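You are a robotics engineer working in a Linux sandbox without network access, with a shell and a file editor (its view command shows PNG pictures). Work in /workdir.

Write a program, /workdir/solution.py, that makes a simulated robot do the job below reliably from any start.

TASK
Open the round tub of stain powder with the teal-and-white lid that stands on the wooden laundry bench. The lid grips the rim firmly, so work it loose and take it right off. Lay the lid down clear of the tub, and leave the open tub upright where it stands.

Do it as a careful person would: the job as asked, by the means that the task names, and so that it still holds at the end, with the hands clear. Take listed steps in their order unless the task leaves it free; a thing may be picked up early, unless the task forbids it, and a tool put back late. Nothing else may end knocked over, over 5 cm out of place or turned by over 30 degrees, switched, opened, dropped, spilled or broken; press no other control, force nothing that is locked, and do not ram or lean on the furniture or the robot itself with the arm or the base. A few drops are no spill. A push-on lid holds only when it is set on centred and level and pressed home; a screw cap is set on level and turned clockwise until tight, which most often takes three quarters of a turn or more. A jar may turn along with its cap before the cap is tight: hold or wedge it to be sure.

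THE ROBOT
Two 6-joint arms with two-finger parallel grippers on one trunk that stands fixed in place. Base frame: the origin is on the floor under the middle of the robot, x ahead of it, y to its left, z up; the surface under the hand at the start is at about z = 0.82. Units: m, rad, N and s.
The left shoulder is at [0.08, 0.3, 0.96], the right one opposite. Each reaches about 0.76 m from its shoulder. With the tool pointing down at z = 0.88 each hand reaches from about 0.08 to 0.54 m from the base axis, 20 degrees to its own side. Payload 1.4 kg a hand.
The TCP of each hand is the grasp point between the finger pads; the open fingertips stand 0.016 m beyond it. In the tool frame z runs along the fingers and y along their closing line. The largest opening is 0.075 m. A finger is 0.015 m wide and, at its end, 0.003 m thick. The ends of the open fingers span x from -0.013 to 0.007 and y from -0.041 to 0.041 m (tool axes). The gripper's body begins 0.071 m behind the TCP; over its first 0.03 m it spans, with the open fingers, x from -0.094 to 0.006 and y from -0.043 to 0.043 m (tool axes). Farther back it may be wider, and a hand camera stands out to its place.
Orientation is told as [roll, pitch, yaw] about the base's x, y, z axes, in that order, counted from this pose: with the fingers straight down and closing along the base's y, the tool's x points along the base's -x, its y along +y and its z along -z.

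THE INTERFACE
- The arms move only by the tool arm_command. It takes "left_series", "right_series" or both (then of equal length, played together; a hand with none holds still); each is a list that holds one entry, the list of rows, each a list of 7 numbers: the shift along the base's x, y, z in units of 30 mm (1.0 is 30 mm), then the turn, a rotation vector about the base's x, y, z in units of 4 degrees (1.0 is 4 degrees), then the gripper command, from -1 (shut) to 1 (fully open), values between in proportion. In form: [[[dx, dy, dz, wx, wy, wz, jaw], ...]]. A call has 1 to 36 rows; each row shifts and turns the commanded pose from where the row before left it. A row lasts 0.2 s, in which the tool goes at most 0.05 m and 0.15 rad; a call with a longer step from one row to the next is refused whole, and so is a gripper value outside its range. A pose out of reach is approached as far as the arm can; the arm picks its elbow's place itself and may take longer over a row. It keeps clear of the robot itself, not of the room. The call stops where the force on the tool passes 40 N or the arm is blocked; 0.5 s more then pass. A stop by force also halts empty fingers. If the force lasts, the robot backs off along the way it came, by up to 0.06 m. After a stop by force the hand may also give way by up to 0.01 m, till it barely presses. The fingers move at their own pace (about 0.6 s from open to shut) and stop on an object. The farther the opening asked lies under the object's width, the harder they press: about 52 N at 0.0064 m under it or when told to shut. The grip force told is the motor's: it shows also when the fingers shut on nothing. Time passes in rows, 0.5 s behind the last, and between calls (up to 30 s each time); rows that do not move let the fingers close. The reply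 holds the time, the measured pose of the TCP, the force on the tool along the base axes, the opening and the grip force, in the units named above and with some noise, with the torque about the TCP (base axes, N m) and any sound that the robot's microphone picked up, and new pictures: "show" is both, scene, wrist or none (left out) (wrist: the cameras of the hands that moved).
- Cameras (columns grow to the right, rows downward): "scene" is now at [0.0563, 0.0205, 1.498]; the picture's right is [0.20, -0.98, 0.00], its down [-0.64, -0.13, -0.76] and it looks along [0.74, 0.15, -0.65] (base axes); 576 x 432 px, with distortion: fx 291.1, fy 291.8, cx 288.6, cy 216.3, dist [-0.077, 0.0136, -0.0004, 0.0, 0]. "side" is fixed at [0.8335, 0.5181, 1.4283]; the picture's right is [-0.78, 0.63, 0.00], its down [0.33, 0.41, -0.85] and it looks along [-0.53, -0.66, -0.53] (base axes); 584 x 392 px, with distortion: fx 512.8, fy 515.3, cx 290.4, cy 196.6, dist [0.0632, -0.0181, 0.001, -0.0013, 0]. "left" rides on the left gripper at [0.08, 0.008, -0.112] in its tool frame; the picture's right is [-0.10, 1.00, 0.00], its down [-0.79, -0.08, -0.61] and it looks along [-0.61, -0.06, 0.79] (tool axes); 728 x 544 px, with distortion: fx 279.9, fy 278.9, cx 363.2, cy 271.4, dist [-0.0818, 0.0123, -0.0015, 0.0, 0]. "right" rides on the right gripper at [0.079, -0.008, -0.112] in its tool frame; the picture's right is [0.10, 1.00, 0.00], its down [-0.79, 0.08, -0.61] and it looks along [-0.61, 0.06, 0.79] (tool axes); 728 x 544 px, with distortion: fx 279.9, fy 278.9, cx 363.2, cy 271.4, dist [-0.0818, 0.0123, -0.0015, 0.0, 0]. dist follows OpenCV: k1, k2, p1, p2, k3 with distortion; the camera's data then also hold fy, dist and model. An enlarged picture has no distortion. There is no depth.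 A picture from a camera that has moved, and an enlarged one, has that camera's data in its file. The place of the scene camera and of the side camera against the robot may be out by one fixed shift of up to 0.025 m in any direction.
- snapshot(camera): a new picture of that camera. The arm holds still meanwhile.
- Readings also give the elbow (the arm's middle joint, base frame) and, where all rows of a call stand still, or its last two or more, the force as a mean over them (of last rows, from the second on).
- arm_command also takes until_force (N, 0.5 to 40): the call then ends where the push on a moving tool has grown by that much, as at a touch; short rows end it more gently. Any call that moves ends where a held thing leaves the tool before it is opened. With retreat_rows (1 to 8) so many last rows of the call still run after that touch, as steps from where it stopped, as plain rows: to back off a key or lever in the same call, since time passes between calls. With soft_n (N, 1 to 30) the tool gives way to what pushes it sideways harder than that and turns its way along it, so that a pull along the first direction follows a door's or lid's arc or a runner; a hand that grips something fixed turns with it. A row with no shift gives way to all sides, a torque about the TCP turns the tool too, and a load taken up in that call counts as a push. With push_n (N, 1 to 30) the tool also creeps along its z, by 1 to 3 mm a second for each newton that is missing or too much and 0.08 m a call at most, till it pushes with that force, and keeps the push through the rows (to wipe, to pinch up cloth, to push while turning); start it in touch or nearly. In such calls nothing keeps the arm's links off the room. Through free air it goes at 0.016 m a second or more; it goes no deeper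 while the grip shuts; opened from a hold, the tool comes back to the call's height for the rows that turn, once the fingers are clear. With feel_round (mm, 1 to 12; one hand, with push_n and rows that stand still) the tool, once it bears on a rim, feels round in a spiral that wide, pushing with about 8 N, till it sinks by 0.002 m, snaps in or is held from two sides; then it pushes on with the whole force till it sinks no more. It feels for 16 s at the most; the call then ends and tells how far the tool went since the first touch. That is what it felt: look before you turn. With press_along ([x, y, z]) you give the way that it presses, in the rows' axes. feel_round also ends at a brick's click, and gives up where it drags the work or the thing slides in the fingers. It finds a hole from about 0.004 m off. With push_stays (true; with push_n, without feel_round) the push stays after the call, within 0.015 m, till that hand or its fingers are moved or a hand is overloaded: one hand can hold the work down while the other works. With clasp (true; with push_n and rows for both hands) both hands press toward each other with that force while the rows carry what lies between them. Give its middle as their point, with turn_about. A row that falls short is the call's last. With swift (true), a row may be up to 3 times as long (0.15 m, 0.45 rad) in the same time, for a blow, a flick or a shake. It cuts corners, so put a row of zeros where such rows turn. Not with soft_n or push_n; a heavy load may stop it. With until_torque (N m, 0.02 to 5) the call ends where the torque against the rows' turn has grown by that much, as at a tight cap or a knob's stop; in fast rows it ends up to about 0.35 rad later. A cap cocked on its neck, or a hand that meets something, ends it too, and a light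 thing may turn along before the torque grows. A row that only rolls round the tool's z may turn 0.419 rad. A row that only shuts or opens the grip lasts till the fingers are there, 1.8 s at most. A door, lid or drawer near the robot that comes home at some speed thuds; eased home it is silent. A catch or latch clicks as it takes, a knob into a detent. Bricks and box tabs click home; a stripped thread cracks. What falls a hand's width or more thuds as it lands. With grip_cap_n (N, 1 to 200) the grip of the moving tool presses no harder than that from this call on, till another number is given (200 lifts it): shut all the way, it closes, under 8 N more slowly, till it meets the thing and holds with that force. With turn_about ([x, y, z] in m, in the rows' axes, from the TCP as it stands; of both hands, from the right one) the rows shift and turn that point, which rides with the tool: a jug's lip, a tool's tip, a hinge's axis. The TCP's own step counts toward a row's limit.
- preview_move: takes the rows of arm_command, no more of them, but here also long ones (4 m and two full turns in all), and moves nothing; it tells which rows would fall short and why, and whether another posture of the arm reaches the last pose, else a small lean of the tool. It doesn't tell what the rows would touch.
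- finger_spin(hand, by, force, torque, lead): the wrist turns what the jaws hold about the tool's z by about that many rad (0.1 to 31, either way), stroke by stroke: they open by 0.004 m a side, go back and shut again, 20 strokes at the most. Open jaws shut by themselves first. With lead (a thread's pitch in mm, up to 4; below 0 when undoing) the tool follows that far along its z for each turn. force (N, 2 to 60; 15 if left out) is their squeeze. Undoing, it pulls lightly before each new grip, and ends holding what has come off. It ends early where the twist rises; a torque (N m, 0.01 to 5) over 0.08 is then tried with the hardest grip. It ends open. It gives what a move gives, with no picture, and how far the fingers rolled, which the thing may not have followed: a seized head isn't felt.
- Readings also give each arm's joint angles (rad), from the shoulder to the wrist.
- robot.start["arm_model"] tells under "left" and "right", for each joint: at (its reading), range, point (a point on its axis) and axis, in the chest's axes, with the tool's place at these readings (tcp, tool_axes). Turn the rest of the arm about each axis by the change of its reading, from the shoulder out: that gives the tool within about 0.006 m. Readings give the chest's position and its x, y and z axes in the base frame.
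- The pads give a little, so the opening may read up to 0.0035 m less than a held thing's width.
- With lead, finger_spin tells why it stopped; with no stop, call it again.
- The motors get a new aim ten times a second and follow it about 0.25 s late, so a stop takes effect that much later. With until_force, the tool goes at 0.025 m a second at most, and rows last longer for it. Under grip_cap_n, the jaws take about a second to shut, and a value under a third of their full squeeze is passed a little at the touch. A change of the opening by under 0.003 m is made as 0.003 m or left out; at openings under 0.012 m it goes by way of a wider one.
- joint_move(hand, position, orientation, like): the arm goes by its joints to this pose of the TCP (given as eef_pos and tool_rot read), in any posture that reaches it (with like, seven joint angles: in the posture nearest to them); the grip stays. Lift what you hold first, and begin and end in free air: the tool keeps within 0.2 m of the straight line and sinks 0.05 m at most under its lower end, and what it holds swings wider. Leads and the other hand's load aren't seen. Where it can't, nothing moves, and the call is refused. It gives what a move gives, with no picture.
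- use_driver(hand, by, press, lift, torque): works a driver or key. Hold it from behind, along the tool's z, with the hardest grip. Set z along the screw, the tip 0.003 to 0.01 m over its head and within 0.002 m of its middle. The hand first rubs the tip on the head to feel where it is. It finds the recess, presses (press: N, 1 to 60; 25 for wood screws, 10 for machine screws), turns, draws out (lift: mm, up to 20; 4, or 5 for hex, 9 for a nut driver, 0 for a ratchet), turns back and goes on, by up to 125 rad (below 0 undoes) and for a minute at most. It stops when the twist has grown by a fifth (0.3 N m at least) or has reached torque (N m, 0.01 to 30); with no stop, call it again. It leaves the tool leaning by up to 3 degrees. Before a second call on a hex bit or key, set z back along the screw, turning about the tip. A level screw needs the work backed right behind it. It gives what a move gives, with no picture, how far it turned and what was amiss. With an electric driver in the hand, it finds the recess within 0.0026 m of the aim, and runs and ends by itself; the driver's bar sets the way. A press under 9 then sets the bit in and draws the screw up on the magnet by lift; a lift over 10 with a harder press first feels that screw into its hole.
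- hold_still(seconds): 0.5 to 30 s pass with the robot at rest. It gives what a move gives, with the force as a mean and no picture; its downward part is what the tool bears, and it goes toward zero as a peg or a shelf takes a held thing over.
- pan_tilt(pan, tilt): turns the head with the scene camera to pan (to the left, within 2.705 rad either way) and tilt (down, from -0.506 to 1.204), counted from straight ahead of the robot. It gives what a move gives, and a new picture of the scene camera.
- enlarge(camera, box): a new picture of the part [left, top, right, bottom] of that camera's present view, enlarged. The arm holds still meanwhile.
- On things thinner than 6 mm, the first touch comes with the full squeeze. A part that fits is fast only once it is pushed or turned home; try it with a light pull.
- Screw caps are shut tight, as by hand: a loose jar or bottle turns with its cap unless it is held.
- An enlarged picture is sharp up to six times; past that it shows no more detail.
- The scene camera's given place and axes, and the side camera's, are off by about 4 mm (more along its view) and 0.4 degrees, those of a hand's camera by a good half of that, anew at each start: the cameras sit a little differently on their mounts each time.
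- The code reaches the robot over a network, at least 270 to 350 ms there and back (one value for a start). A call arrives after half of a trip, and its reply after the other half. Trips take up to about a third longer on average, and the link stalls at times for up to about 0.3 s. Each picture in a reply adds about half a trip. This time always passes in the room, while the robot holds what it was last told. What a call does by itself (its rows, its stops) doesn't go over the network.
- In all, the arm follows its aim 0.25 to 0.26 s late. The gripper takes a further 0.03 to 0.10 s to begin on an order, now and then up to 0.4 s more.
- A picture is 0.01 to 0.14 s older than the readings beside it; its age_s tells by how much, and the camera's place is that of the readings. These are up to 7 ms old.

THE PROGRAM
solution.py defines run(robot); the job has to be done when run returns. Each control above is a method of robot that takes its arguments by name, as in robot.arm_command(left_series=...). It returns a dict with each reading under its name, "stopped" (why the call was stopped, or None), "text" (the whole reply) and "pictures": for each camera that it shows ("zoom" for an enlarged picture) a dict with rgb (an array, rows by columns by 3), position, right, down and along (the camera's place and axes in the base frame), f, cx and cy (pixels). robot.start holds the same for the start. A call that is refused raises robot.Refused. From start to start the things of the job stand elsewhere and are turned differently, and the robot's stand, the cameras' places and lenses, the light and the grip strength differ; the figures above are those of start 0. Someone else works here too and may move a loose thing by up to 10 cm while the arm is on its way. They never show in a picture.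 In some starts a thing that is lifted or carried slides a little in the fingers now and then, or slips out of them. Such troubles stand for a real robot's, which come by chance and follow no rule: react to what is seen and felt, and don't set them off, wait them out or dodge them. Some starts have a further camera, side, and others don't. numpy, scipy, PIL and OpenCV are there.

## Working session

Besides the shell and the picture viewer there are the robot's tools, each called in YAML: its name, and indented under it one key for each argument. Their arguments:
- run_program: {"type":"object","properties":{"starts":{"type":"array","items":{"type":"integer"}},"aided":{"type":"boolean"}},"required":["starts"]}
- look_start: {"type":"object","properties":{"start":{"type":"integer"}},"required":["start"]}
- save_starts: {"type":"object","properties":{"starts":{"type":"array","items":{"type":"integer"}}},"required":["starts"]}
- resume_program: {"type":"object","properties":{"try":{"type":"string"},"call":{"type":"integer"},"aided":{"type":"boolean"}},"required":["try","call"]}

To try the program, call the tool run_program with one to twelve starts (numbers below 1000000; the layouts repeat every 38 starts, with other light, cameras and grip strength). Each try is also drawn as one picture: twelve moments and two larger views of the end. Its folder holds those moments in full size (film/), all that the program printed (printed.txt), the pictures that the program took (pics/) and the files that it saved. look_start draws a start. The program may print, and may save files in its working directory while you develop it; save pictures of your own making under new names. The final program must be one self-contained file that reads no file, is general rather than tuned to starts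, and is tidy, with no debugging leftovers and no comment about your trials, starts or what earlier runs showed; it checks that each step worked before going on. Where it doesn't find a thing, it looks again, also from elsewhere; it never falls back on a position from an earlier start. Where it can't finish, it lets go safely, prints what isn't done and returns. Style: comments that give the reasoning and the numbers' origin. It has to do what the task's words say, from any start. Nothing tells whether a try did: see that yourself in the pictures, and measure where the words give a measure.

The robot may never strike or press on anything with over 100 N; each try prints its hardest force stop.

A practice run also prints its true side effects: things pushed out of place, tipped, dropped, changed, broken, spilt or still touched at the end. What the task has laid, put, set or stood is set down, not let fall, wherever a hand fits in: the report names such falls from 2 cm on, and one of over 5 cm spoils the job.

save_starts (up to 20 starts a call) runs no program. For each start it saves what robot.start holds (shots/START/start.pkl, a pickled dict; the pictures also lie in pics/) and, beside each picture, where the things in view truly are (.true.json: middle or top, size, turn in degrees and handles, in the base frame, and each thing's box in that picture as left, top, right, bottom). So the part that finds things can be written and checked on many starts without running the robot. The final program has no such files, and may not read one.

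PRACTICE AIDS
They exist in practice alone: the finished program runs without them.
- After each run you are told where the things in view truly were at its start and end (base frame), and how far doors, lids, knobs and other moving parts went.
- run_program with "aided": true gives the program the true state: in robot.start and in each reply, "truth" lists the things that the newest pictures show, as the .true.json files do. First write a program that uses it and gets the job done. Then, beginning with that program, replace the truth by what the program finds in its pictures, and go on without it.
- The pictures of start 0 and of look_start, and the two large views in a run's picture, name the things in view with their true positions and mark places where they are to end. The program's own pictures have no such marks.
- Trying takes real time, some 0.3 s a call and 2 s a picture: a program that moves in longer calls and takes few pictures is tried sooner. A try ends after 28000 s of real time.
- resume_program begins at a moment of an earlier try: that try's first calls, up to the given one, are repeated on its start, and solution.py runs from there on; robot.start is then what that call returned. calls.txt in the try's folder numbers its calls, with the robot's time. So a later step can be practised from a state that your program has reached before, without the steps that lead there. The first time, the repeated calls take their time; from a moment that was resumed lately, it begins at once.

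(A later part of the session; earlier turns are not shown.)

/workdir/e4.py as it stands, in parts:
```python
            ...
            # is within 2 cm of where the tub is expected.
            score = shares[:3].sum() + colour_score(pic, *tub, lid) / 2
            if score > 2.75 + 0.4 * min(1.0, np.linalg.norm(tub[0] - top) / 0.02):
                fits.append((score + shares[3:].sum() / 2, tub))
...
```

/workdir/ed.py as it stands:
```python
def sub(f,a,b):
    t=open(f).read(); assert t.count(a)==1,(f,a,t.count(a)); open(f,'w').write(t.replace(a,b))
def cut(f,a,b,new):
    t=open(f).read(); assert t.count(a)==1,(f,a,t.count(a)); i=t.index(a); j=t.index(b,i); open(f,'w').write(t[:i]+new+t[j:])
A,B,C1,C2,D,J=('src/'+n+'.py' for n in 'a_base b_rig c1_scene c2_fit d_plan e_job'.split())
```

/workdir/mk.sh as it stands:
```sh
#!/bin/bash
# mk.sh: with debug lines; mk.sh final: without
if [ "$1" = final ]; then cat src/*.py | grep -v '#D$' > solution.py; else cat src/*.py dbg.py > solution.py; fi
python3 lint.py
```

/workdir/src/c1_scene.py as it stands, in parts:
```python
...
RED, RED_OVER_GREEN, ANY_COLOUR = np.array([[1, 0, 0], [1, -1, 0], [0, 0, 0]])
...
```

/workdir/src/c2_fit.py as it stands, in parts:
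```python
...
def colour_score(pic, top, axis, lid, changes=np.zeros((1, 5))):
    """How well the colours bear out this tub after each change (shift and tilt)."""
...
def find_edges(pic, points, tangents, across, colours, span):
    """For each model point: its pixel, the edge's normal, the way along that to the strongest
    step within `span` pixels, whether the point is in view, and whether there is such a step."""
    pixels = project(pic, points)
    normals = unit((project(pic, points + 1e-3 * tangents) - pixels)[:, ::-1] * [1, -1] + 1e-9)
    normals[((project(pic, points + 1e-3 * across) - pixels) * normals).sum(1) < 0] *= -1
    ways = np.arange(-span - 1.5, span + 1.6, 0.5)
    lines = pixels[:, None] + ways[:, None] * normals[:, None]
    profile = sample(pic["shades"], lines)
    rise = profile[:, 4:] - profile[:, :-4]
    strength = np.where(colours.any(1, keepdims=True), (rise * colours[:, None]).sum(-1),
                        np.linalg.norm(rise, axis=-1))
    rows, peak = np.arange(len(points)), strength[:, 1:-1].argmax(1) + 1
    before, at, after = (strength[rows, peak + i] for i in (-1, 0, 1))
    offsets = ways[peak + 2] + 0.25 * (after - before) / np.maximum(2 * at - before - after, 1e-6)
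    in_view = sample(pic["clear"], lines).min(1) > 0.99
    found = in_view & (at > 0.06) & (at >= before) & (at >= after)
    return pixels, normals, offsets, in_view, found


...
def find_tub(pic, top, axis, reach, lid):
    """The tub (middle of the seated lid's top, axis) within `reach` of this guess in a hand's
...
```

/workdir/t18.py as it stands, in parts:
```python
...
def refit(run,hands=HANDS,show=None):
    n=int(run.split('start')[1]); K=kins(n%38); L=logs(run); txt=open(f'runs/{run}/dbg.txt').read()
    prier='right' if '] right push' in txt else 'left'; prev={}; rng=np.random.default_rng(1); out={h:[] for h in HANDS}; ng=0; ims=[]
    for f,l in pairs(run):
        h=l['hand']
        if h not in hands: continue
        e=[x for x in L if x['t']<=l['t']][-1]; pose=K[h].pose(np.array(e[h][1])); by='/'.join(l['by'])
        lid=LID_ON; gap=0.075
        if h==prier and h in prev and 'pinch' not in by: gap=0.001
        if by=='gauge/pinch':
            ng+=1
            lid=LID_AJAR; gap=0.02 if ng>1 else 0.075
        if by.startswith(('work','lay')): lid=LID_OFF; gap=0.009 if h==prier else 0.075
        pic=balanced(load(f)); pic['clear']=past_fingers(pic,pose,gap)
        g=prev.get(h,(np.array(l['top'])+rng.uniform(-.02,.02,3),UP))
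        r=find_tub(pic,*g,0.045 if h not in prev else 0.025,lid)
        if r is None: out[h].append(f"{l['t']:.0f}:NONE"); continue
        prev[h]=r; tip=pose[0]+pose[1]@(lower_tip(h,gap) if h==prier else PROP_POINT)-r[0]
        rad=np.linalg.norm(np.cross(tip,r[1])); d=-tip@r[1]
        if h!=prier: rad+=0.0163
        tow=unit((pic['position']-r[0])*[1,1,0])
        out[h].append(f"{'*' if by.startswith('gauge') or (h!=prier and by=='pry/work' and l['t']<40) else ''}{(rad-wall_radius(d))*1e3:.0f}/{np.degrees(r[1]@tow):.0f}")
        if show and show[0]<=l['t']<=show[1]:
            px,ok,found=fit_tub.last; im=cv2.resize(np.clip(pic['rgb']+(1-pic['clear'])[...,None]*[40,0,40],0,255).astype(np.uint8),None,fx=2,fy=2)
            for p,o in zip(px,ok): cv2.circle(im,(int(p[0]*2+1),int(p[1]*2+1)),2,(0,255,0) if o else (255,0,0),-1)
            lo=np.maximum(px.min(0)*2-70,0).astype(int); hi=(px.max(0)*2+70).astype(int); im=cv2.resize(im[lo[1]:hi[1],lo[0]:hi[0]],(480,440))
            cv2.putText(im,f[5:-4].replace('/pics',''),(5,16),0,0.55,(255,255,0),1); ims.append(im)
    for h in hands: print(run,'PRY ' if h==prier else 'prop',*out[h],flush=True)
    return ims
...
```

View /workdir/my/v.png

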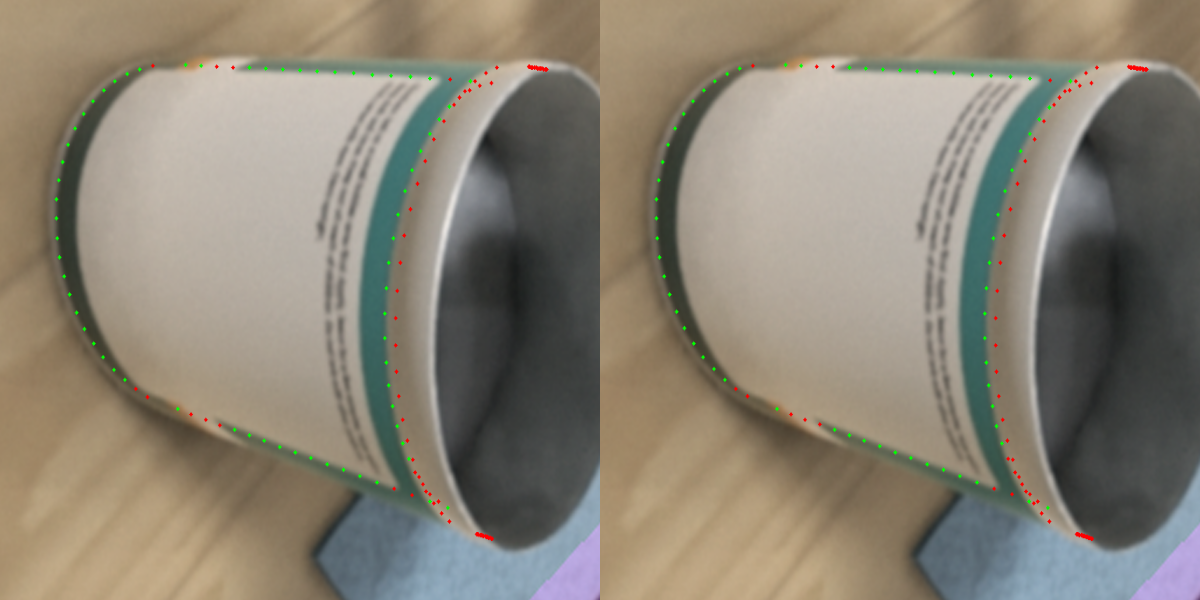

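```bash
cd /workdir && cat > e5.py <<'E'
from ed import *
sub(C2,'''    strength = np.where(colours.any(1, keepdims=True), (rise * colours[:, None]).sum(-1),
                        np.linalg.norm(rise, axis=-1))
''','''    # An outline may be a step of any colour, except toward teal: that is the label's print.
    outline = np.linalg.norm(rise, axis=-1) + 6 * np.minimum(rise @ RED_OVER_GREEN + 0.01, 0)
    strength = np.where(colours.any(1, keepdims=True), (rise * colours[:, None]).sum(-1), outline)
''')
sub(C2,'2.75 + 0.4 * min(1.0, np.linalg.norm(tub[0] - top) / 0.02)','2.5 + 0.65 * min(1.0, np.linalg.norm(tub[0] - top) / 0.02) ** 2')
sub('t18.py','''{np.degrees(r[1]@tow):.0f}")''','''{np.degrees(r[1]@tow):.0f}"+(f"({float(find_tub.score):.1f})" if find_tub.score<3.3 else ''))''')
sub(C2,'colour_score(pic, *tub, lid) / 2','colour_score(pic, *tub, lid)[0] / 2')
E
python3 e5.py; ./mk.sh;  python3 t18.py 032_start44 033_start58 038_start100[0-8] 038_start101
```

```text
033_start58 PRY  78/-1 33/-0 17/-0 14/-0 *3/-1 23/-1 35/-3 13/-1 14/-1 *3/-2(2.8) *-0/-2 *-6/-2 -9/-2
033_start58 prop 89/1 35/2 16/2 14/2 *0/2 24/2 88/2
032_start44 prop 104/-4 28/-1 16/-1 14/-1 *0/-1 25/-1 92/-3
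032_start44 PRY  85/-3 45/-0 14/-0 14/-1 *5/-1 21/-1 30/-4 11/-4 9/-5 *8/-4 *6/-4 *-1/-4 *-17/-5 -22/-4(3.2)
038_start1000 PRY  83/1 27/1 17/1 15/1 *4/1 22/1 35/0 18/0 16/-0 *8/-1 *7/-1 *-12/-0 -16/0
038_start1000 prop 98/1 36/1 13/1 13/1 *6/2 30/1 93/1
038_start1001 prop 94/1 31/2 14/1 13/1 *1/2 25/1 98/1
038_start1001 PRY  70/0 33/-0 17/0 17/0 *2/0 20/0 33/-1 16/-1 16/-1 *4/-1 *3/-1 *-12/-1 -17/-1
038_start1002 PRY  84/3 22/3 19/3 15/3 *-1/3 22/3 42/0 18/1 19/1 *5/1 *5/1 *2/1 *-12/1 -19/2
038_start1002 prop 98/1 35/2 15/2 15/2 *1/2 23/1 90/2
038_start1003 prop 85/-1 30/-0 16/-0 15/-0 *3/0 28/-0 94/-1
038_start1003 PRY  92/1 30/3 17/2 15/2 *1/3 20/3 33/0 18/0 17/0 *4/1 *2/0 *-12/0 -16/1
038_start1004 PRY  106/0 31/3 16/3 15/3 *-1/3 *-1/2 *-1/-0 20/3 36/1 22/1 14/1 *4/1 *3/1 *-15/1 -18/1
038_start1004 prop 81/1 37/1 15/1 14/1 *3/2 27/1 88/1
038_start1005 PRY  102/0 34/0 15/0 14/0 *2/0 *2/1 *3/-1 22/0 37/-2 14/-1 15/-1 *5/-1 *4/-1 *3/-1 *-14/-1 -19/-0
038_start1005 prop 84/3 35/2 19/2 15/2 *6/3 28/2 91/3
038_start1006 prop 93/-0 37/0 15/0 14/0 *3/0 28/0 90/-0
038_start1006 PRY  76/4 30/4 17/4 16/3 *0/4 21/4 36/2 18/2 15/2 *3/2 *-0/2 *-15/2 -20/3
038_start1007 PRY  91/2 28/2 18/2 16/2 *1/2 22/2 38/-0 14/0 15/1 *4/1 *2/1 *1/1 *-14/0 -20/1
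038_start1007 prop 79/-1 37/-0 13/-0 12/0 *-2/0 24/0 89/0
038_start1008 PRY  96/-1 29/-0 17/-1 15/-0 *2/-1 21/-1 33/-2 16/-2 14/-2 *5/-3 *2/-3 *-15/-3 -20/-2
038_start1008 prop 81/2 34/2 16/2 13/2 *2/2 26/2 90/2
038_start1010 prop 83/1 23/2 18/2 14/2 *1/2 26/2 99/1
038_start1010 PRY  82/-3 25/-0 19/-0 16/-0 *-2/-0 21/-0 32/-0 16/-1 16/-1 *0/-1 *-1/-1 *-17/-1 -22/-0
038_start1011 prop 96/-2 37/-2 15/-2 15/-2 *-0/-2 25/-2 93/-3
038_start1011 PRY  69/-2 29/-2 19/-2 16/-2 *1/-2 24/-2 33/-2 19/-2 15/-2 *2/-2 *1/-2 *-13/-3 -18/-2
```

run_program:
  starts: [1009,1012,1013,1014,1015,1016,1017,1018,1019,1020,1021,1022]

```text
start 1009: the program ran to its end; ended at 124 s after 80 calls; force stops 0; side effects: none; picture: runs/039_start1009/film.png
truly, at the start (base frame, m): stain powder tub middle [0.56, -0.146, 0.883], turned -95.0 degrees; lid middle [0.56, -0.146, 0.944], turned -95.0 degrees; plastic hanger middle [0.752, 0.4, 0.823], turned -88.0 degrees; drying rack remote middle [0.737, -0.415, 0.827], turned -84.0 degrees; fan remote middle [0.739, -0.5, 0.827], turned -93.0 degrees; sponge middle [0.682, -0.602, 0.836]
truly, at the end (base frame, m): stain powder tub middle [0.558, -0.144, 0.883], turned -98.0 degrees; lid middle [0.495, -0.306, 0.825], turned -123.0 degrees; rack down button middle [0.72, -0.409, 0.836], slid to -0.0 (shut 0.0, open 0.002); drying rack remote middle [0.737, -0.415, 0.827], turned -84.0 degrees; sponge middle [0.682, -0.602, 0.836]; rack stop button middle [0.745, -0.406, 0.836], slid to -0.0 (shut 0.0, open 0.002); fan remote middle [0.739, -0.5, 0.827], turned -93.0 degrees; hand towel middle [0.856, 0.026, 0.823], its own corners [[0.642, 0.171, 0.824], [0.658, -0.13, 0.823], [1.06, -0.113, 0.824],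 [1.045, 0.188, 0.824]], 100% lying open
truly, parts that move: rack light button slides from 0 (shut) to 2 (open) mm: -0 at the start, -0 to -0 on the way, -0 at the end; rack down button slides from 0 (shut) to 2 (open) mm: -0 at the start, -0 to -0 on the way, -0 at the end; rack stop button slides from 0 (shut) to 2 (open) mm: -0 at the start, -0 to -0 on the way, -0 at the end; rack up button slides from 0 (shut) to 2 (open) mm: -0 at the start, -0 to -0 on the way, -0 at the end; fan speed button slides from 0 (shut) to 2 (open) mm: -0 at the start, -0 to -0 on the way, -0 at the end; peg jaw turns from 0 (shut) to 16 (open) degrees: -0 at the start, -0 to -0 on the way, -0 at the end
Done: the tub is open and its lid lies on the bench.

start 1012: the program ran to its end; ended at 125 s after 80 calls; force stops 0; side effects: none; picture: runs/039_start1012/film.png
truly, at the start (base frame, m): stain powder tub middle [0.555, 0.045, 0.883], turned 4.0 degrees; lid middle [0.555, 0.045, 0.944], turned 4.0 degrees; rack light button middle [0.733, -0.374, 0.836], slid to -0.0 (shut 0.0, open 0.002); plastic hanger middle [0.771, 0.439, 0.823], turned -87.0 degrees; rack down button middle [0.757, -0.371, 0.836], slid to -0.0 (shut 0.0, open 0.002); drying rack remote middle [0.774, -0.377, 0.827], turned -83.0 degrees; rack stop button middle [0.782, -0.368, 0.836], slid to -0.0 (shut 0.0, open 0.002); fan swing button middle [0.763, -0.453, 0.836], slid to -0.0 (shut 0.0, open 0.002); rack up button middle [0.807, -0.365, 0.836], slid to -0.0 (shut 0.0, open 0.002); fan remote middle [0.778, -0.462, 0.827], turned -92.0 degrees; fan speed button middle [0.788, -0.454, 0.836], slid to -0.0 (shut 0.0, open 0.002); sponge middle [0.724, -0.565, 0.836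]; fan remote power button middle [0.813, -0.455, 0.836], slid to -0.0 (shut 0.0, open 0.002)
truly, at the end (base frame, m): stain powder tub middle [0.556, 0.046, 0.883], turned 7.0 degrees; lid middle [0.559, -0.127, 0.825], turned -35.0 degrees; rack light button middle [0.733, -0.374, 0.836], slid to -0.0 (shut 0.0, open 0.002); rack down button middle [0.757, -0.371, 0.836], slid to -0.0 (shut 0.0, open 0.002); rack stop button middle [0.782, -0.368, 0.836], slid to -0.0 (shut 0.0, open 0.002); drying rack remote middle [0.774, -0.377, 0.827], turned -83.0 degrees; rack up button middle [0.807, -0.365, 0.836], slid to -0.0 (shut 0.0, open 0.002); fan swing button middle [0.763, -0.453, 0.836], slid to -0.0 (shut 0.0, open 0.002); fan speed button middle [0.788, -0.454, 0.836], slid to -0.0 (shut 0.0, open 0.002); fan remote middle [0.778, -0.462, 0.827], turned -92.0 degrees; plastic hanger middle [0.771, 0.439, 0.823], turned -87.0 degrees; fan remote power button middle [0.813, -0.455, 0.836], slid to -0.0 (shut 0.0, open 0.002); sponge middle [0.724, -0.565, 0.836]
truly, parts that move: rack light button slides from 0 (shut) to 2 (open) mm: -0 at the start, -0 to -0 on the way, -0 at the end; rack down button slides from 0 (shut) to 2 (open) mm: -0 at the start, -0 to -0 on the way, -0 at the end; rack stop button slides from 0 (shut) to 2 (open) mm: -0 at the start, -0 to -0 on the way, -0 at the end; fan swing button slides from 0 (shut) to 2 (open) mm: -0 at the start, -0 to -0 on the way, -0 at the end; rack up button slides from 0 (shut) to 2 (open) mm: -0 at the start, -0 to -0 on the way, -0 at the end; fan speed button slides from 0 (shut) to 2 (open) mm: -0 at the start, -0 to -0 on the way, -0 at the end; fan remote power button slides from 0 (shut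) to 2 (open) mm: -0 at the start, -0 to -0 on the way, -0 at the end
Done: the tub is open and its lid lies on the bench.

start 1013: the program ran to its end; ended at 122 s after 78 calls; force stops 0; side effects: none; picture: runs/039_start1013/film.png
truly, at the start (base frame, m): stain powder tub middle [0.543, 0.075, 0.883], turned 121.0 degrees; lid middle [0.543, 0.075, 0.944], turned 121.0 degrees; rack light button middle [0.737, -0.413, 0.836], slid to -0.0 (shut 0.0, open 0.002); rack down button middle [0.762, -0.413, 0.836], slid to -0.0 (shut 0.0, open 0.002); drying rack remote middle [0.779, -0.42, 0.827], turned -88.0 degrees; rack stop button middle [0.787, -0.412, 0.836], slid to -0.0 (shut 0.0, open 0.002); plastic hanger middle [0.848, 0.393, 0.823], turned -92.0 degrees; fan remote middle [0.775, -0.505, 0.827], turned -97.0 degrees; sponge middle [0.712, -0.603, 0.836]
truly, at the end (base frame, m): stain powder tub middle [0.543, 0.084, 0.883], turned 119.0 degrees; lid middle [0.547, -0.084, 0.825], turned 79.0 degrees; rack light button middle [0.737, -0.413, 0.836], slid to -0.0 (shut 0.0, open 0.002); rack down button middle [0.762, -0.413, 0.836], slid to -0.0 (shut 0.0, open 0.002); drying rack remote middle [0.779, -0.42, 0.827], turned -88.0 degrees
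truly, parts that move: rack light button slides from 0 (shut) to 2 (open) mm: -0 at the start, -0 to -0 on the way, -0 at the end; rack down button slides from 0 (shut) to 2 (open) mm: -0 at the start, -0 to -0 on the way, -0 at the end; rack stop button slides from 0 (shut) to 2 (open) mm: -0 at the start, -0 to -0 on the way, -0 at the end; fan swing button slides from 0 (shut) to 2 (open) mm: -0 at the start, -0 to -0 on the way, -0 at the end
Done: the tub is open and its lid lies on the bench.

start 1014: the program ran to its end; ended at 118 s after 78 calls; force stops 0; side effects: none; picture: runs/039_start1014/film.png
truly, at the start (base frame, m): stain powder tub middle [0.549, -0.063, 0.883], turned -44.0 degrees; lid middle [0.549, -0.063, 0.944], turned -44.0 degrees; rack light button middle [0.699, -0.529, 0.836], slid to -0.0 (shut 0.0, open 0.002); rack down button middle [0.724, -0.531, 0.836], slid to -0.0 (shut 0.0, open 0.002); drying rack remote middle [0.74, -0.539, 0.827], turned -93.0 degrees; rack stop button middle [0.749, -0.532, 0.836], slid to -0.0 (shut 0.0, open 0.002); plastic hanger middle [0.875, 0.265, 0.823], turned -97.0 degrees; rack up button middle [0.774, -0.533, 0.836], slid to -0.0 (shut 0.0, open 0.002); fan swing button middle [0.716, -0.613, 0.836], slid to -0.0 (shut 0.0, open 0.002)
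truly, at the end (base frame, m): stain powder tub middle [0.553, -0.062, 0.883], turned -45.0 degrees; lid middle [0.558, 0.099, 0.825], turned 0.0 degrees; plastic hanger middle [0.875, 0.265, 0.823], turned -97.0 degrees
truly, parts that move: rack light button slides from 0 (shut) to 2 (open) mm: -0 at the start, -0 to -0 on the way, -0 at the end; rack down button slides from 0 (shut) to 2 (open) mm: -0 at the start, -0 to -0 on the way, -0 at the end; rack stop button slides from 0 (shut) to 2 (open) mm: -0 at the start, -0 to -0 on the way, -0 at the end; rack up button slides from 0 (shut) to 2 (open) mm: -0 at the start, -0 to -0 on the way, -0 at the end; fan swing button slides from 0 (shut) to 2 (open) mm: -0 at the start, -0 to -0 on the way, -0 at the end
Done: the tub is open and its lid lies on the bench.

start 1015: the program ran to its end; ended at 129 s after 79 calls; force stops 0; side effects: none; picture: runs/039_start1015/film.png
truly, at the start (base frame, m): stain powder tub middle [0.631, 0.152, 0.883], turned 87.0 degrees; lid middle [0.631, 0.152, 0.944], turned 87.0 degrees; rack light button middle [0.73, -0.381, 0.836], slid to -0.0 (shut 0.0, open 0.002); rack down button middle [0.755, -0.38, 0.836], slid to -0.0 (shut 0.0, open 0.002); drying rack remote middle [0.771, -0.387, 0.827], turned -88.0 degrees; fan swing button middle [0.753, -0.462, 0.836], slid to -0.0 (shut 0.0, open 0.002); rack stop button middle [0.78, -0.379, 0.836], slid to -0.0 (shut 0.0, open 0.002); sponge middle [0.704, -0.57, 0.836]; fan remote middle [0.768, -0.472, 0.827], turned -97.0 degrees; fan speed button middle [0.778, -0.465, 0.836], slid to -0.0 (shut 0.0, open 0.002); plastic hanger middle [0.839, 0.426, 0.823], turned -92.0 degrees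; rack up button middle [0.805, -0.378, 0.836], slid to -0.0 (shut 0.0, open 0.002); fan remote power button middle [0.802, -0.468, 0.836], slid to -0.0 (shut 0.0, open 0.002)
truly, at the end (base frame, m): stain powder tub middle [0.635, 0.151, 0.883], turned 83.0 degrees; lid middle [0.63, 0.321, 0.825], turned 103.0 degrees; plastic hanger middle [0.839, 0.426, 0.823], turned -92.0 degrees; hand towel middle [0.918, 0.045, 0.823], its own corners [[0.714, 0.204, 0.824], [0.71, -0.097, 0.823], [1.113, -0.107, 0.824], [1.117, 0.195, 0.824]], 100% lying open
truly, parts that move: rack light button slides from 0 (shut) to 2 (open) mm: -0 at the start, -0 to -0 on the way, -0 at the end; rack down button slides from 0 (shut) to 2 (open) mm: -0 at the start, -0 to -0 on the way, -0 at the end; fan swing button slides from 0 (shut) to 2 (open) mm: -0 at the start, -0 to -0 on the way, -0 at the end; rack stop button slides from 0 (shut) to 2 (open) mm: -0 at the start, -0 to -0 on the way, -0 at the end; fan speed button slides from 0 (shut) to 2 (open) mm: -0 at the start, -0 to -0 on the way, -0 at the end; rack up button slides from 0 (shut) to 2 (open) mm: -0 at the start, -0 to -0 on the way, -0 at the end; fan remote power button slides from 0 (shut) to 2 (open) mm: -0 at the start, -0 to -0 on the way, -0 at the end
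Done: the tub is open and its lid lies on the bench.

start 1016: the program ran to its end; ended at 123 s after 82 calls; force stops 0; side effects: none; picture: runs/039_start1016/film.png
truly, at the start (base frame, m): stain powder tub middle [0.456, -0.005, 0.883], turned 105.0 degrees; lid middle [0.456, -0.005, 0.944], turned 105.0 degrees; plastic hanger middle [0.799, 0.392, 0.823], turned -91.0 degrees; drying rack remote middle [0.755, -0.423, 0.827], turned -87.0 degrees; fan swing button middle [0.739, -0.499, 0.836], slid to -0.0 (shut 0.0, open 0.002); rack up button middle [0.788, -0.413, 0.836], slid to -0.0 (shut 0.0, open 0.002); fan remote middle [0.754, -0.508, 0.827], turned -96.0 degrees; fan speed button middle [0.763, -0.501, 0.836], slid to -0.0 (shut 0.0, open 0.002); sponge middle [0.693, -0.608, 0.836]; fan remote power button middle [0.788, -0.503, 0.836], slid to -0.0 (shut 0.0, open 0.002)
truly, at the end (base frame, m): stain powder tub middle [0.456, -0.012, 0.883], turned 107.0 degrees; lid middle [0.47, 0.156, 0.825], turned 148.0 degrees; plastic hanger middle [0.799, 0.392, 0.823], turned -91.0 degrees
truly, parts that move: fan swing button slides from 0 (shut) to 2 (open) mm: -0 at the start, -0 to -0 on the way, -0 at the end; rack up button slides from 0 (shut) to 2 (open) mm: -0 at the start, -0 to -0 on the way, -0 at the end; fan speed button slides from 0 (shut) to 2 (open) mm: -0 at the start, -0 to -0 on the way, -0 at the end; fan remote power button slides from 0 (shut) to 2 (open) mm: -0 at the start, -0 to -0 on the way, -0 at the end
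Done: the tub is open and its lid lies on the bench.

start 1017: the program ran to its end; ended at 116 s after 77 calls; force stops 0; side effects: none; picture: runs/039_start1017/film.png
truly, at the start (base frame, m): stain powder tub middle [0.568, 0.121, 0.883], turned -51.0 degrees; lid middle [0.568, 0.121, 0.944], turned -51.0 degrees; rack light button middle [0.734, -0.312, 0.836], slid to -0.0 (shut 0.0, open 0.002); rack down button middle [0.759, -0.308, 0.836], slid to -0.0 (shut 0.0, open 0.002); plastic hanger middle [0.756, 0.502, 0.823], turned -86.0 degrees; fan swing button middle [0.766, -0.39, 0.836], slid to -0.0 (shut 0.0, open 0.002); drying rack remote middle [0.776, -0.314, 0.827], turned -82.0 degrees; rack stop button middle [0.784, -0.305, 0.836], slid to -0.0 (shut 0.0, open 0.002); sponge middle [0.729, -0.503, 0.836]; fan remote middle [0.782, -0.399, 0.827], turned -91.0 degrees; fan speed button middle [0.791, -0.391, 0.836], slid to -0.0 (shut 0.0, open 0.002); rack up button middle [0.808, -0.301, 0.836], slid to -0.0 (shut 0.0, open 0.002); fan remote power button middle [0.816, -0.391, 0.836], slid to -0.0 (shut 0.0, open 0.002)
truly, at the end (base frame, m): stain powder tub middle [0.571, 0.121, 0.883], turned -49.0 degrees; lid middle [0.567, -0.052, 0.825], turned -89.0 degrees; rack light button middle [0.734, -0.312, 0.836], slid to -0.0 (shut 0.0, open 0.002); rack down button middle [0.759, -0.308, 0.836], slid to -0.0 (shut 0.0, open 0.002); rack stop button middle [0.784, -0.305, 0.836], slid to -0.0 (shut 0.0, open 0.002); drying rack remote middle [0.776, -0.314, 0.827], turned -82.0 degrees; rack up button middle [0.808, -0.301, 0.836], slid to -0.0 (shut 0.0, open 0.002); fan swing button middle [0.766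, -0.39, 0.836], slid to -0.0 (shut 0.0, open 0.002); plastic hanger middle [0.756, 0.502, 0.823], turned -86.0 degrees; fan speed button middle [0.791, -0.391, 0.836], slid to -0.0 (shut 0.0, open 0.002); fan remote middle [0.782, -0.399, 0.827], turned -91.0 degrees; fan remote power button middle [0.816, -0.391, 0.836], slid to -0.0 (shut 0.0, open 0.002)
truly, parts that move: rack light button slides from 0 (shut) to 2 (open) mm: -0 at the start, -0 to -0 on the way, -0 at the end; rack down button slides from 0 (shut) to 2 (open) mm: -0 at the start, -0 to -0 on the way, -0 at the end; fan swing button slides from 0 (shut) to 2 (open) mm: -0 at the start, -0 to -0 on the way, -0 at the end; rack stop button slides from 0 (shut) to 2 (open) mm: -0 at the start, -0 to -0 on the way, -0 at the end; fan speed button slides from 0 (shut) to 2 (open) mm: -0 at the start, -0 to -0 on the way, -0 at the end; rack up button slides from 0 (shut) to 2 (open) mm: -0 at the start, -0 to -0 on the way, -0 at the end; fan remote power button slides from 0 (shut) to 2 (open) mm: -0 at the start, -0 to -0 on the way, -0 at the end
Done: the tub is open and its lid lies on the bench.

start 1018: the program ran to its end; ended at 124 s after 80 calls; force stops 0; side effects: none; picture: runs/039_start1018/film.png
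truly, at the start (base frame, m): stain powder tub middle [0.48, -0.078, 0.883], turned -87.0 degrees; lid middle [0.48, -0.078, 0.944], turned -87.0 degrees; drying rack remote middle [0.725, -0.496, 0.827], turned -92.0 degrees; plastic hanger middle [0.85, 0.31, 0.823], turned -96.0 degrees; fan swing button middle [0.702, -0.57, 0.836], slid to -0.0 (shut 0.0, open 0.002); fan remote middle [0.716, -0.58, 0.827], turned -101.0 degrees; fan speed button middle [0.726, -0.574, 0.836], slid to -0.0 (shut 0.0, open 0.002); sponge middle [0.645, -0.673, 0.836]
truly, at the end (base frame, m): stain powder tub middle [0.484, -0.077, 0.883], turned -89.0 degrees; lid middle [0.505, 0.1, 0.825], turned -43.0 degrees; plastic hanger middle [0.85, 0.31, 0.823], turned -96.0 degrees
truly, parts that move: fan swing button slides from 0 (shut) to 2 (open) mm: -0 at the start, -0 to -0 on the way, -0 at the end; fan speed button slides from 0 (shut) to 2 (open) mm: -0 at the start, -0 to -0 on the way, -0 at the end
Done: the tub is open and its lid lies on the bench.

start 1019: the program ran to its end; ended at 122 s after 77 calls; force stops 0; side effects: none; picture: runs/039_start1019/film.png
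truly, at the start (base frame, m): stain powder tub middle [0.561, -0.023, 0.883], turned -97.0 degrees; lid middle [0.561, -0.023, 0.944], turned -97.0 degrees; rack light button middle [0.748, -0.381, 0.836], slid to -0.0 (shut 0.0, open 0.002); rack down button middle [0.773, -0.38, 0.836], slid to -0.0 (shut 0.0, open 0.002); drying rack remote middle [0.789, -0.388, 0.827], turned -88.0 degrees; fan swing button middle [0.772, -0.463, 0.836], slid to -0.0 (shut 0.0, open 0.002); rack stop button middle [0.798, -0.379, 0.836], slid to -0.0 (shut 0.0, open 0.002); sponge middle [0.723, -0.571, 0.836]; plastic hanger middle [0.852, 0.426, 0.823], turned -92.0 degrees; fan remote middle [0.787, -0.473, 0.827], turned -97.0 degrees; fan speed button middle [0.796, -0.466, 0.836], slid to -0.0 (shut 0.0, open 0.002); rack up button middle [0.823, -0.378, 0.836], slid to -0.0 (shut 0.0, open 0.002)
truly, at the end (base frame, m): stain powder tub middle [0.563, -0.027, 0.883], turned -98.0 degrees; lid middle [0.561, 0.14, 0.825], turned -67.0 degrees; rack light button middle [0.748, -0.381, 0.836], slid to -0.0 (shut 0.0, open 0.002); plastic hanger middle [0.852, 0.426, 0.823], turned -92.0 degrees; rack down button middle [0.773, -0.38, 0.836], slid to -0.0 (shut 0.0, open 0.002); rack stop button middle [0.798, -0.379, 0.836], slid to -0.0 (shut 0.0, open 0.002); drying rack remote middle [0.789, -0.388, 0.827], turned -88.0 degrees; rack up button middle [0.823, -0.378, 0.836], slid to -0.0 (shut 0.0, open 0.002)
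truly, parts that move: rack light button slides from 0 (shut) to 2 (open) mm: -0 at the start, -0 to -0 on the way, -0 at the end; rack down button slides from 0 (shut) to 2 (open) mm: -0 at the start, -0 to -0 on the way, -0 at the end; fan swing button slides from 0 (shut) to 2 (open) mm: -0 at the start, -0 to -0 on the way, -0 at the end; rack stop button slides from 0 (shut) to 2 (open) mm: -0 at the start, -0 to -0 on the way, -0 at the end; fan speed button slides from 0 (shut) to 2 (open) mm: -0 at the start, -0 to -0 on the way, -0 at the end; rack up button slides from 0 (shut) to 2 (open) mm: -0 at the start, -0 to -0 on the way, -0 at the end
Done: the tub is open and its lid lies on the bench.

start 1020: the program ran to its end; ended at 131 s after 84 calls; force stops 0; side effects: none; picture: runs/039_start1020/film.png
truly, at the start (base frame, m): stain powder tub middle [0.495, -0.062, 0.883], turned -146.0 degrees; lid middle [0.495, -0.062, 0.944], turned -146.0 degrees; plastic hanger middle [0.755, 0.466, 0.823], turned -84.0 degrees; rack light button middle [0.755, -0.347, 0.836], slid to -0.0 (shut 0.0, open 0.002); rack down button middle [0.78, -0.343, 0.836], slid to -0.0 (shut 0.0, open 0.002); drying rack remote middle [0.797, -0.348, 0.827], turned -80.0 degrees; rack stop button middle [0.805, -0.339, 0.836], slid to -0.0 (shut 0.0, open 0.002); sponge middle [0.755, -0.538, 0.836]; fan remote middle [0.805, -0.433, 0.827], turned -89.0 degrees; rack up button middle [0.829, -0.335, 0.836], slid to -0.0 (shut 0.0, open 0.002); fan speed button middle [0.814, -0.425, 0.836], slid to -0.0 (shut 0.0, open 0.002)
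truly, at the end (base frame, m): stain powder tub middle [0.497, -0.062, 0.883], turned -146.0 degrees; lid middle [0.489, 0.103, 0.825], turned -107.0 degrees; plastic hanger middle [0.755, 0.466, 0.823], turned -84.0 degrees; rack light button middle [0.755, -0.347, 0.836], slid to -0.0 (shut 0.0, open 0.002)
truly, parts that move: rack light button slides from 0 (shut) to 2 (open) mm: -0 at the start, -0 to -0 on the way, -0 at the end; rack down button slides from 0 (shut) to 2 (open) mm: -0 at the start, -0 to -0 on the way, -0 at the end; rack stop button slides from 0 (shut) to 2 (open) mm: -0 at the start, -0 to -0 on the way, -0 at the end; rack up button slides from 0 (shut) to 2 (open) mm: -0 at the start, -0 to -0 on the way, -0 at the end; fan speed button slides from 0 (shut) to 2 (open) mm: -0 at the start, -0 to -0 on the way, -0 at the end
Done: the tub is open and its lid lies on the bench.

start 1021: the program ran to its end; ended at 117 s after 77 calls; force stops 0; side effects: none; picture: runs/039_start1021/film.png
truly, at the start (base frame, m): stain powder tub middle [0.479, -0.157, 0.883], turned 33.0 degrees; lid middle [0.479, -0.157, 0.944], turned 33.0 degrees; rack down button middle [0.674, -0.493, 0.836], slid to -0.0 (shut 0.0, open 0.002); plastic hanger middle [0.803, 0.306, 0.823], turned -95.0 degrees; drying rack remote middle [0.69, -0.502, 0.827], turned -91.0 degrees; rack stop button middle [0.699, -0.494, 0.836], slid to -0.0 (shut 0.0, open 0.002); rack up button middle [0.724, -0.494, 0.836], slid to -0.0 (shut 0.0, open 0.002); fan swing button middle [0.668, -0.576, 0.836], slid to -0.0 (shut 0.0, open 0.002); fan remote middle [0.682, -0.586, 0.827], turned -100.0 degrees; fan speed button middle [0.693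, -0.58, 0.836], slid to -0.0 (shut 0.0, open 0.002); fan remote power button middle [0.717, -0.584, 0.836], slid to -0.0 (shut 0.0, open 0.002); sponge middle [0.613, -0.68, 0.836]
truly, at the end (base frame, m): stain powder tub middle [0.486, -0.152, 0.883], turned 29.0 degrees; lid middle [0.485, 0.029, 0.825], turned 81.0 degrees; drying rack remote middle [0.69, -0.502, 0.827], turned -91.0 degrees; plastic hanger middle [0.803, 0.306, 0.823], turned -95.0 degrees; rack up button middle [0.724, -0.494, 0.836], slid to -0.0 (shut 0.0, open 0.002)
truly, parts that move: rack down button slides from 0 (shut) to 2 (open) mm: -0 at the start, -0 to -0 on the way, -0 at the end; rack stop button slides from 0 (shut) to 2 (open) mm: -0 at the start, -0 to -0 on the way, -0 at the end; rack up button slides from 0 (shut) to 2 (open) mm: -0 at the start, -0 to -0 on the way, -0 at the end; fan swing button slides from 0 (shut) to 2 (open) mm: -0 at the start, -0 to -0 on the way, -0 at the end; fan speed button slides from 0 (shut) to 2 (open) mm: -0 at the start, -0 to -0 on the way, -0 at the end; fan remote power button slides from 0 (shut) to 2 (open) mm: -0 at the start, -0 to -0 on the way, -0 at the end
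Done: the tub is open and its lid lies on the bench.

start 1022: the program ran to its end; ended at 125 s after 79 calls; force stops 0; side effects: none; picture: runs/039_start1022/film.png
truly, at the start (base frame, m): stain powder tub middle [0.507, -0.091, 0.883], turned -4.0 degrees; lid middle [0.507, -0.091, 0.944], turned -4.0 degrees; plastic hanger middle [0.817, 0.386, 0.823], turned -91.0 degrees; drying rack remote middle [0.765, -0.428, 0.827], turned -87.0 degrees; fan swing button middle [0.748, -0.503, 0.836], slid to -0.0 (shut 0.0, open 0.002); rack up button middle [0.798, -0.418, 0.836], slid to -0.0 (shut 0.0, open 0.002); fan remote middle [0.763, -0.513, 0.827], turned -96.0 degrees; fan speed button middle [0.773, -0.506, 0.836], slid to -0.0 (shut 0.0, open 0.002); sponge middle [0.701, -0.612, 0.836]
truly, at the end (base frame, m): stain powder tub middle [0.509, -0.095, 0.883], turned -6.0 degrees; lid middle [0.51, 0.071, 0.825], turned 39.0 degrees; plastic hanger middle [0.817, 0.386, 0.823], turned -91.0 degrees
truly, parts that move: fan swing button slides from 0 (shut) to 2 (open) mm: -0 at the start, -0 to -0 on the way, -0 at the end; rack up button slides from 0 (shut) to 2 (open) mm: -0 at the start, -0 to -0 on the way, -0 at the end; fan speed button slides from 0 (shut) to 2 (open) mm: -0 at the start, -0 to -0 on the way, -0 at the end; rack stop button slides from 0 (shut) to 2 (open) mm: -0 at the start, -0 to -0 on the way, -0 at the end
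Done: the tub is open and its lid lies on the bench.
```

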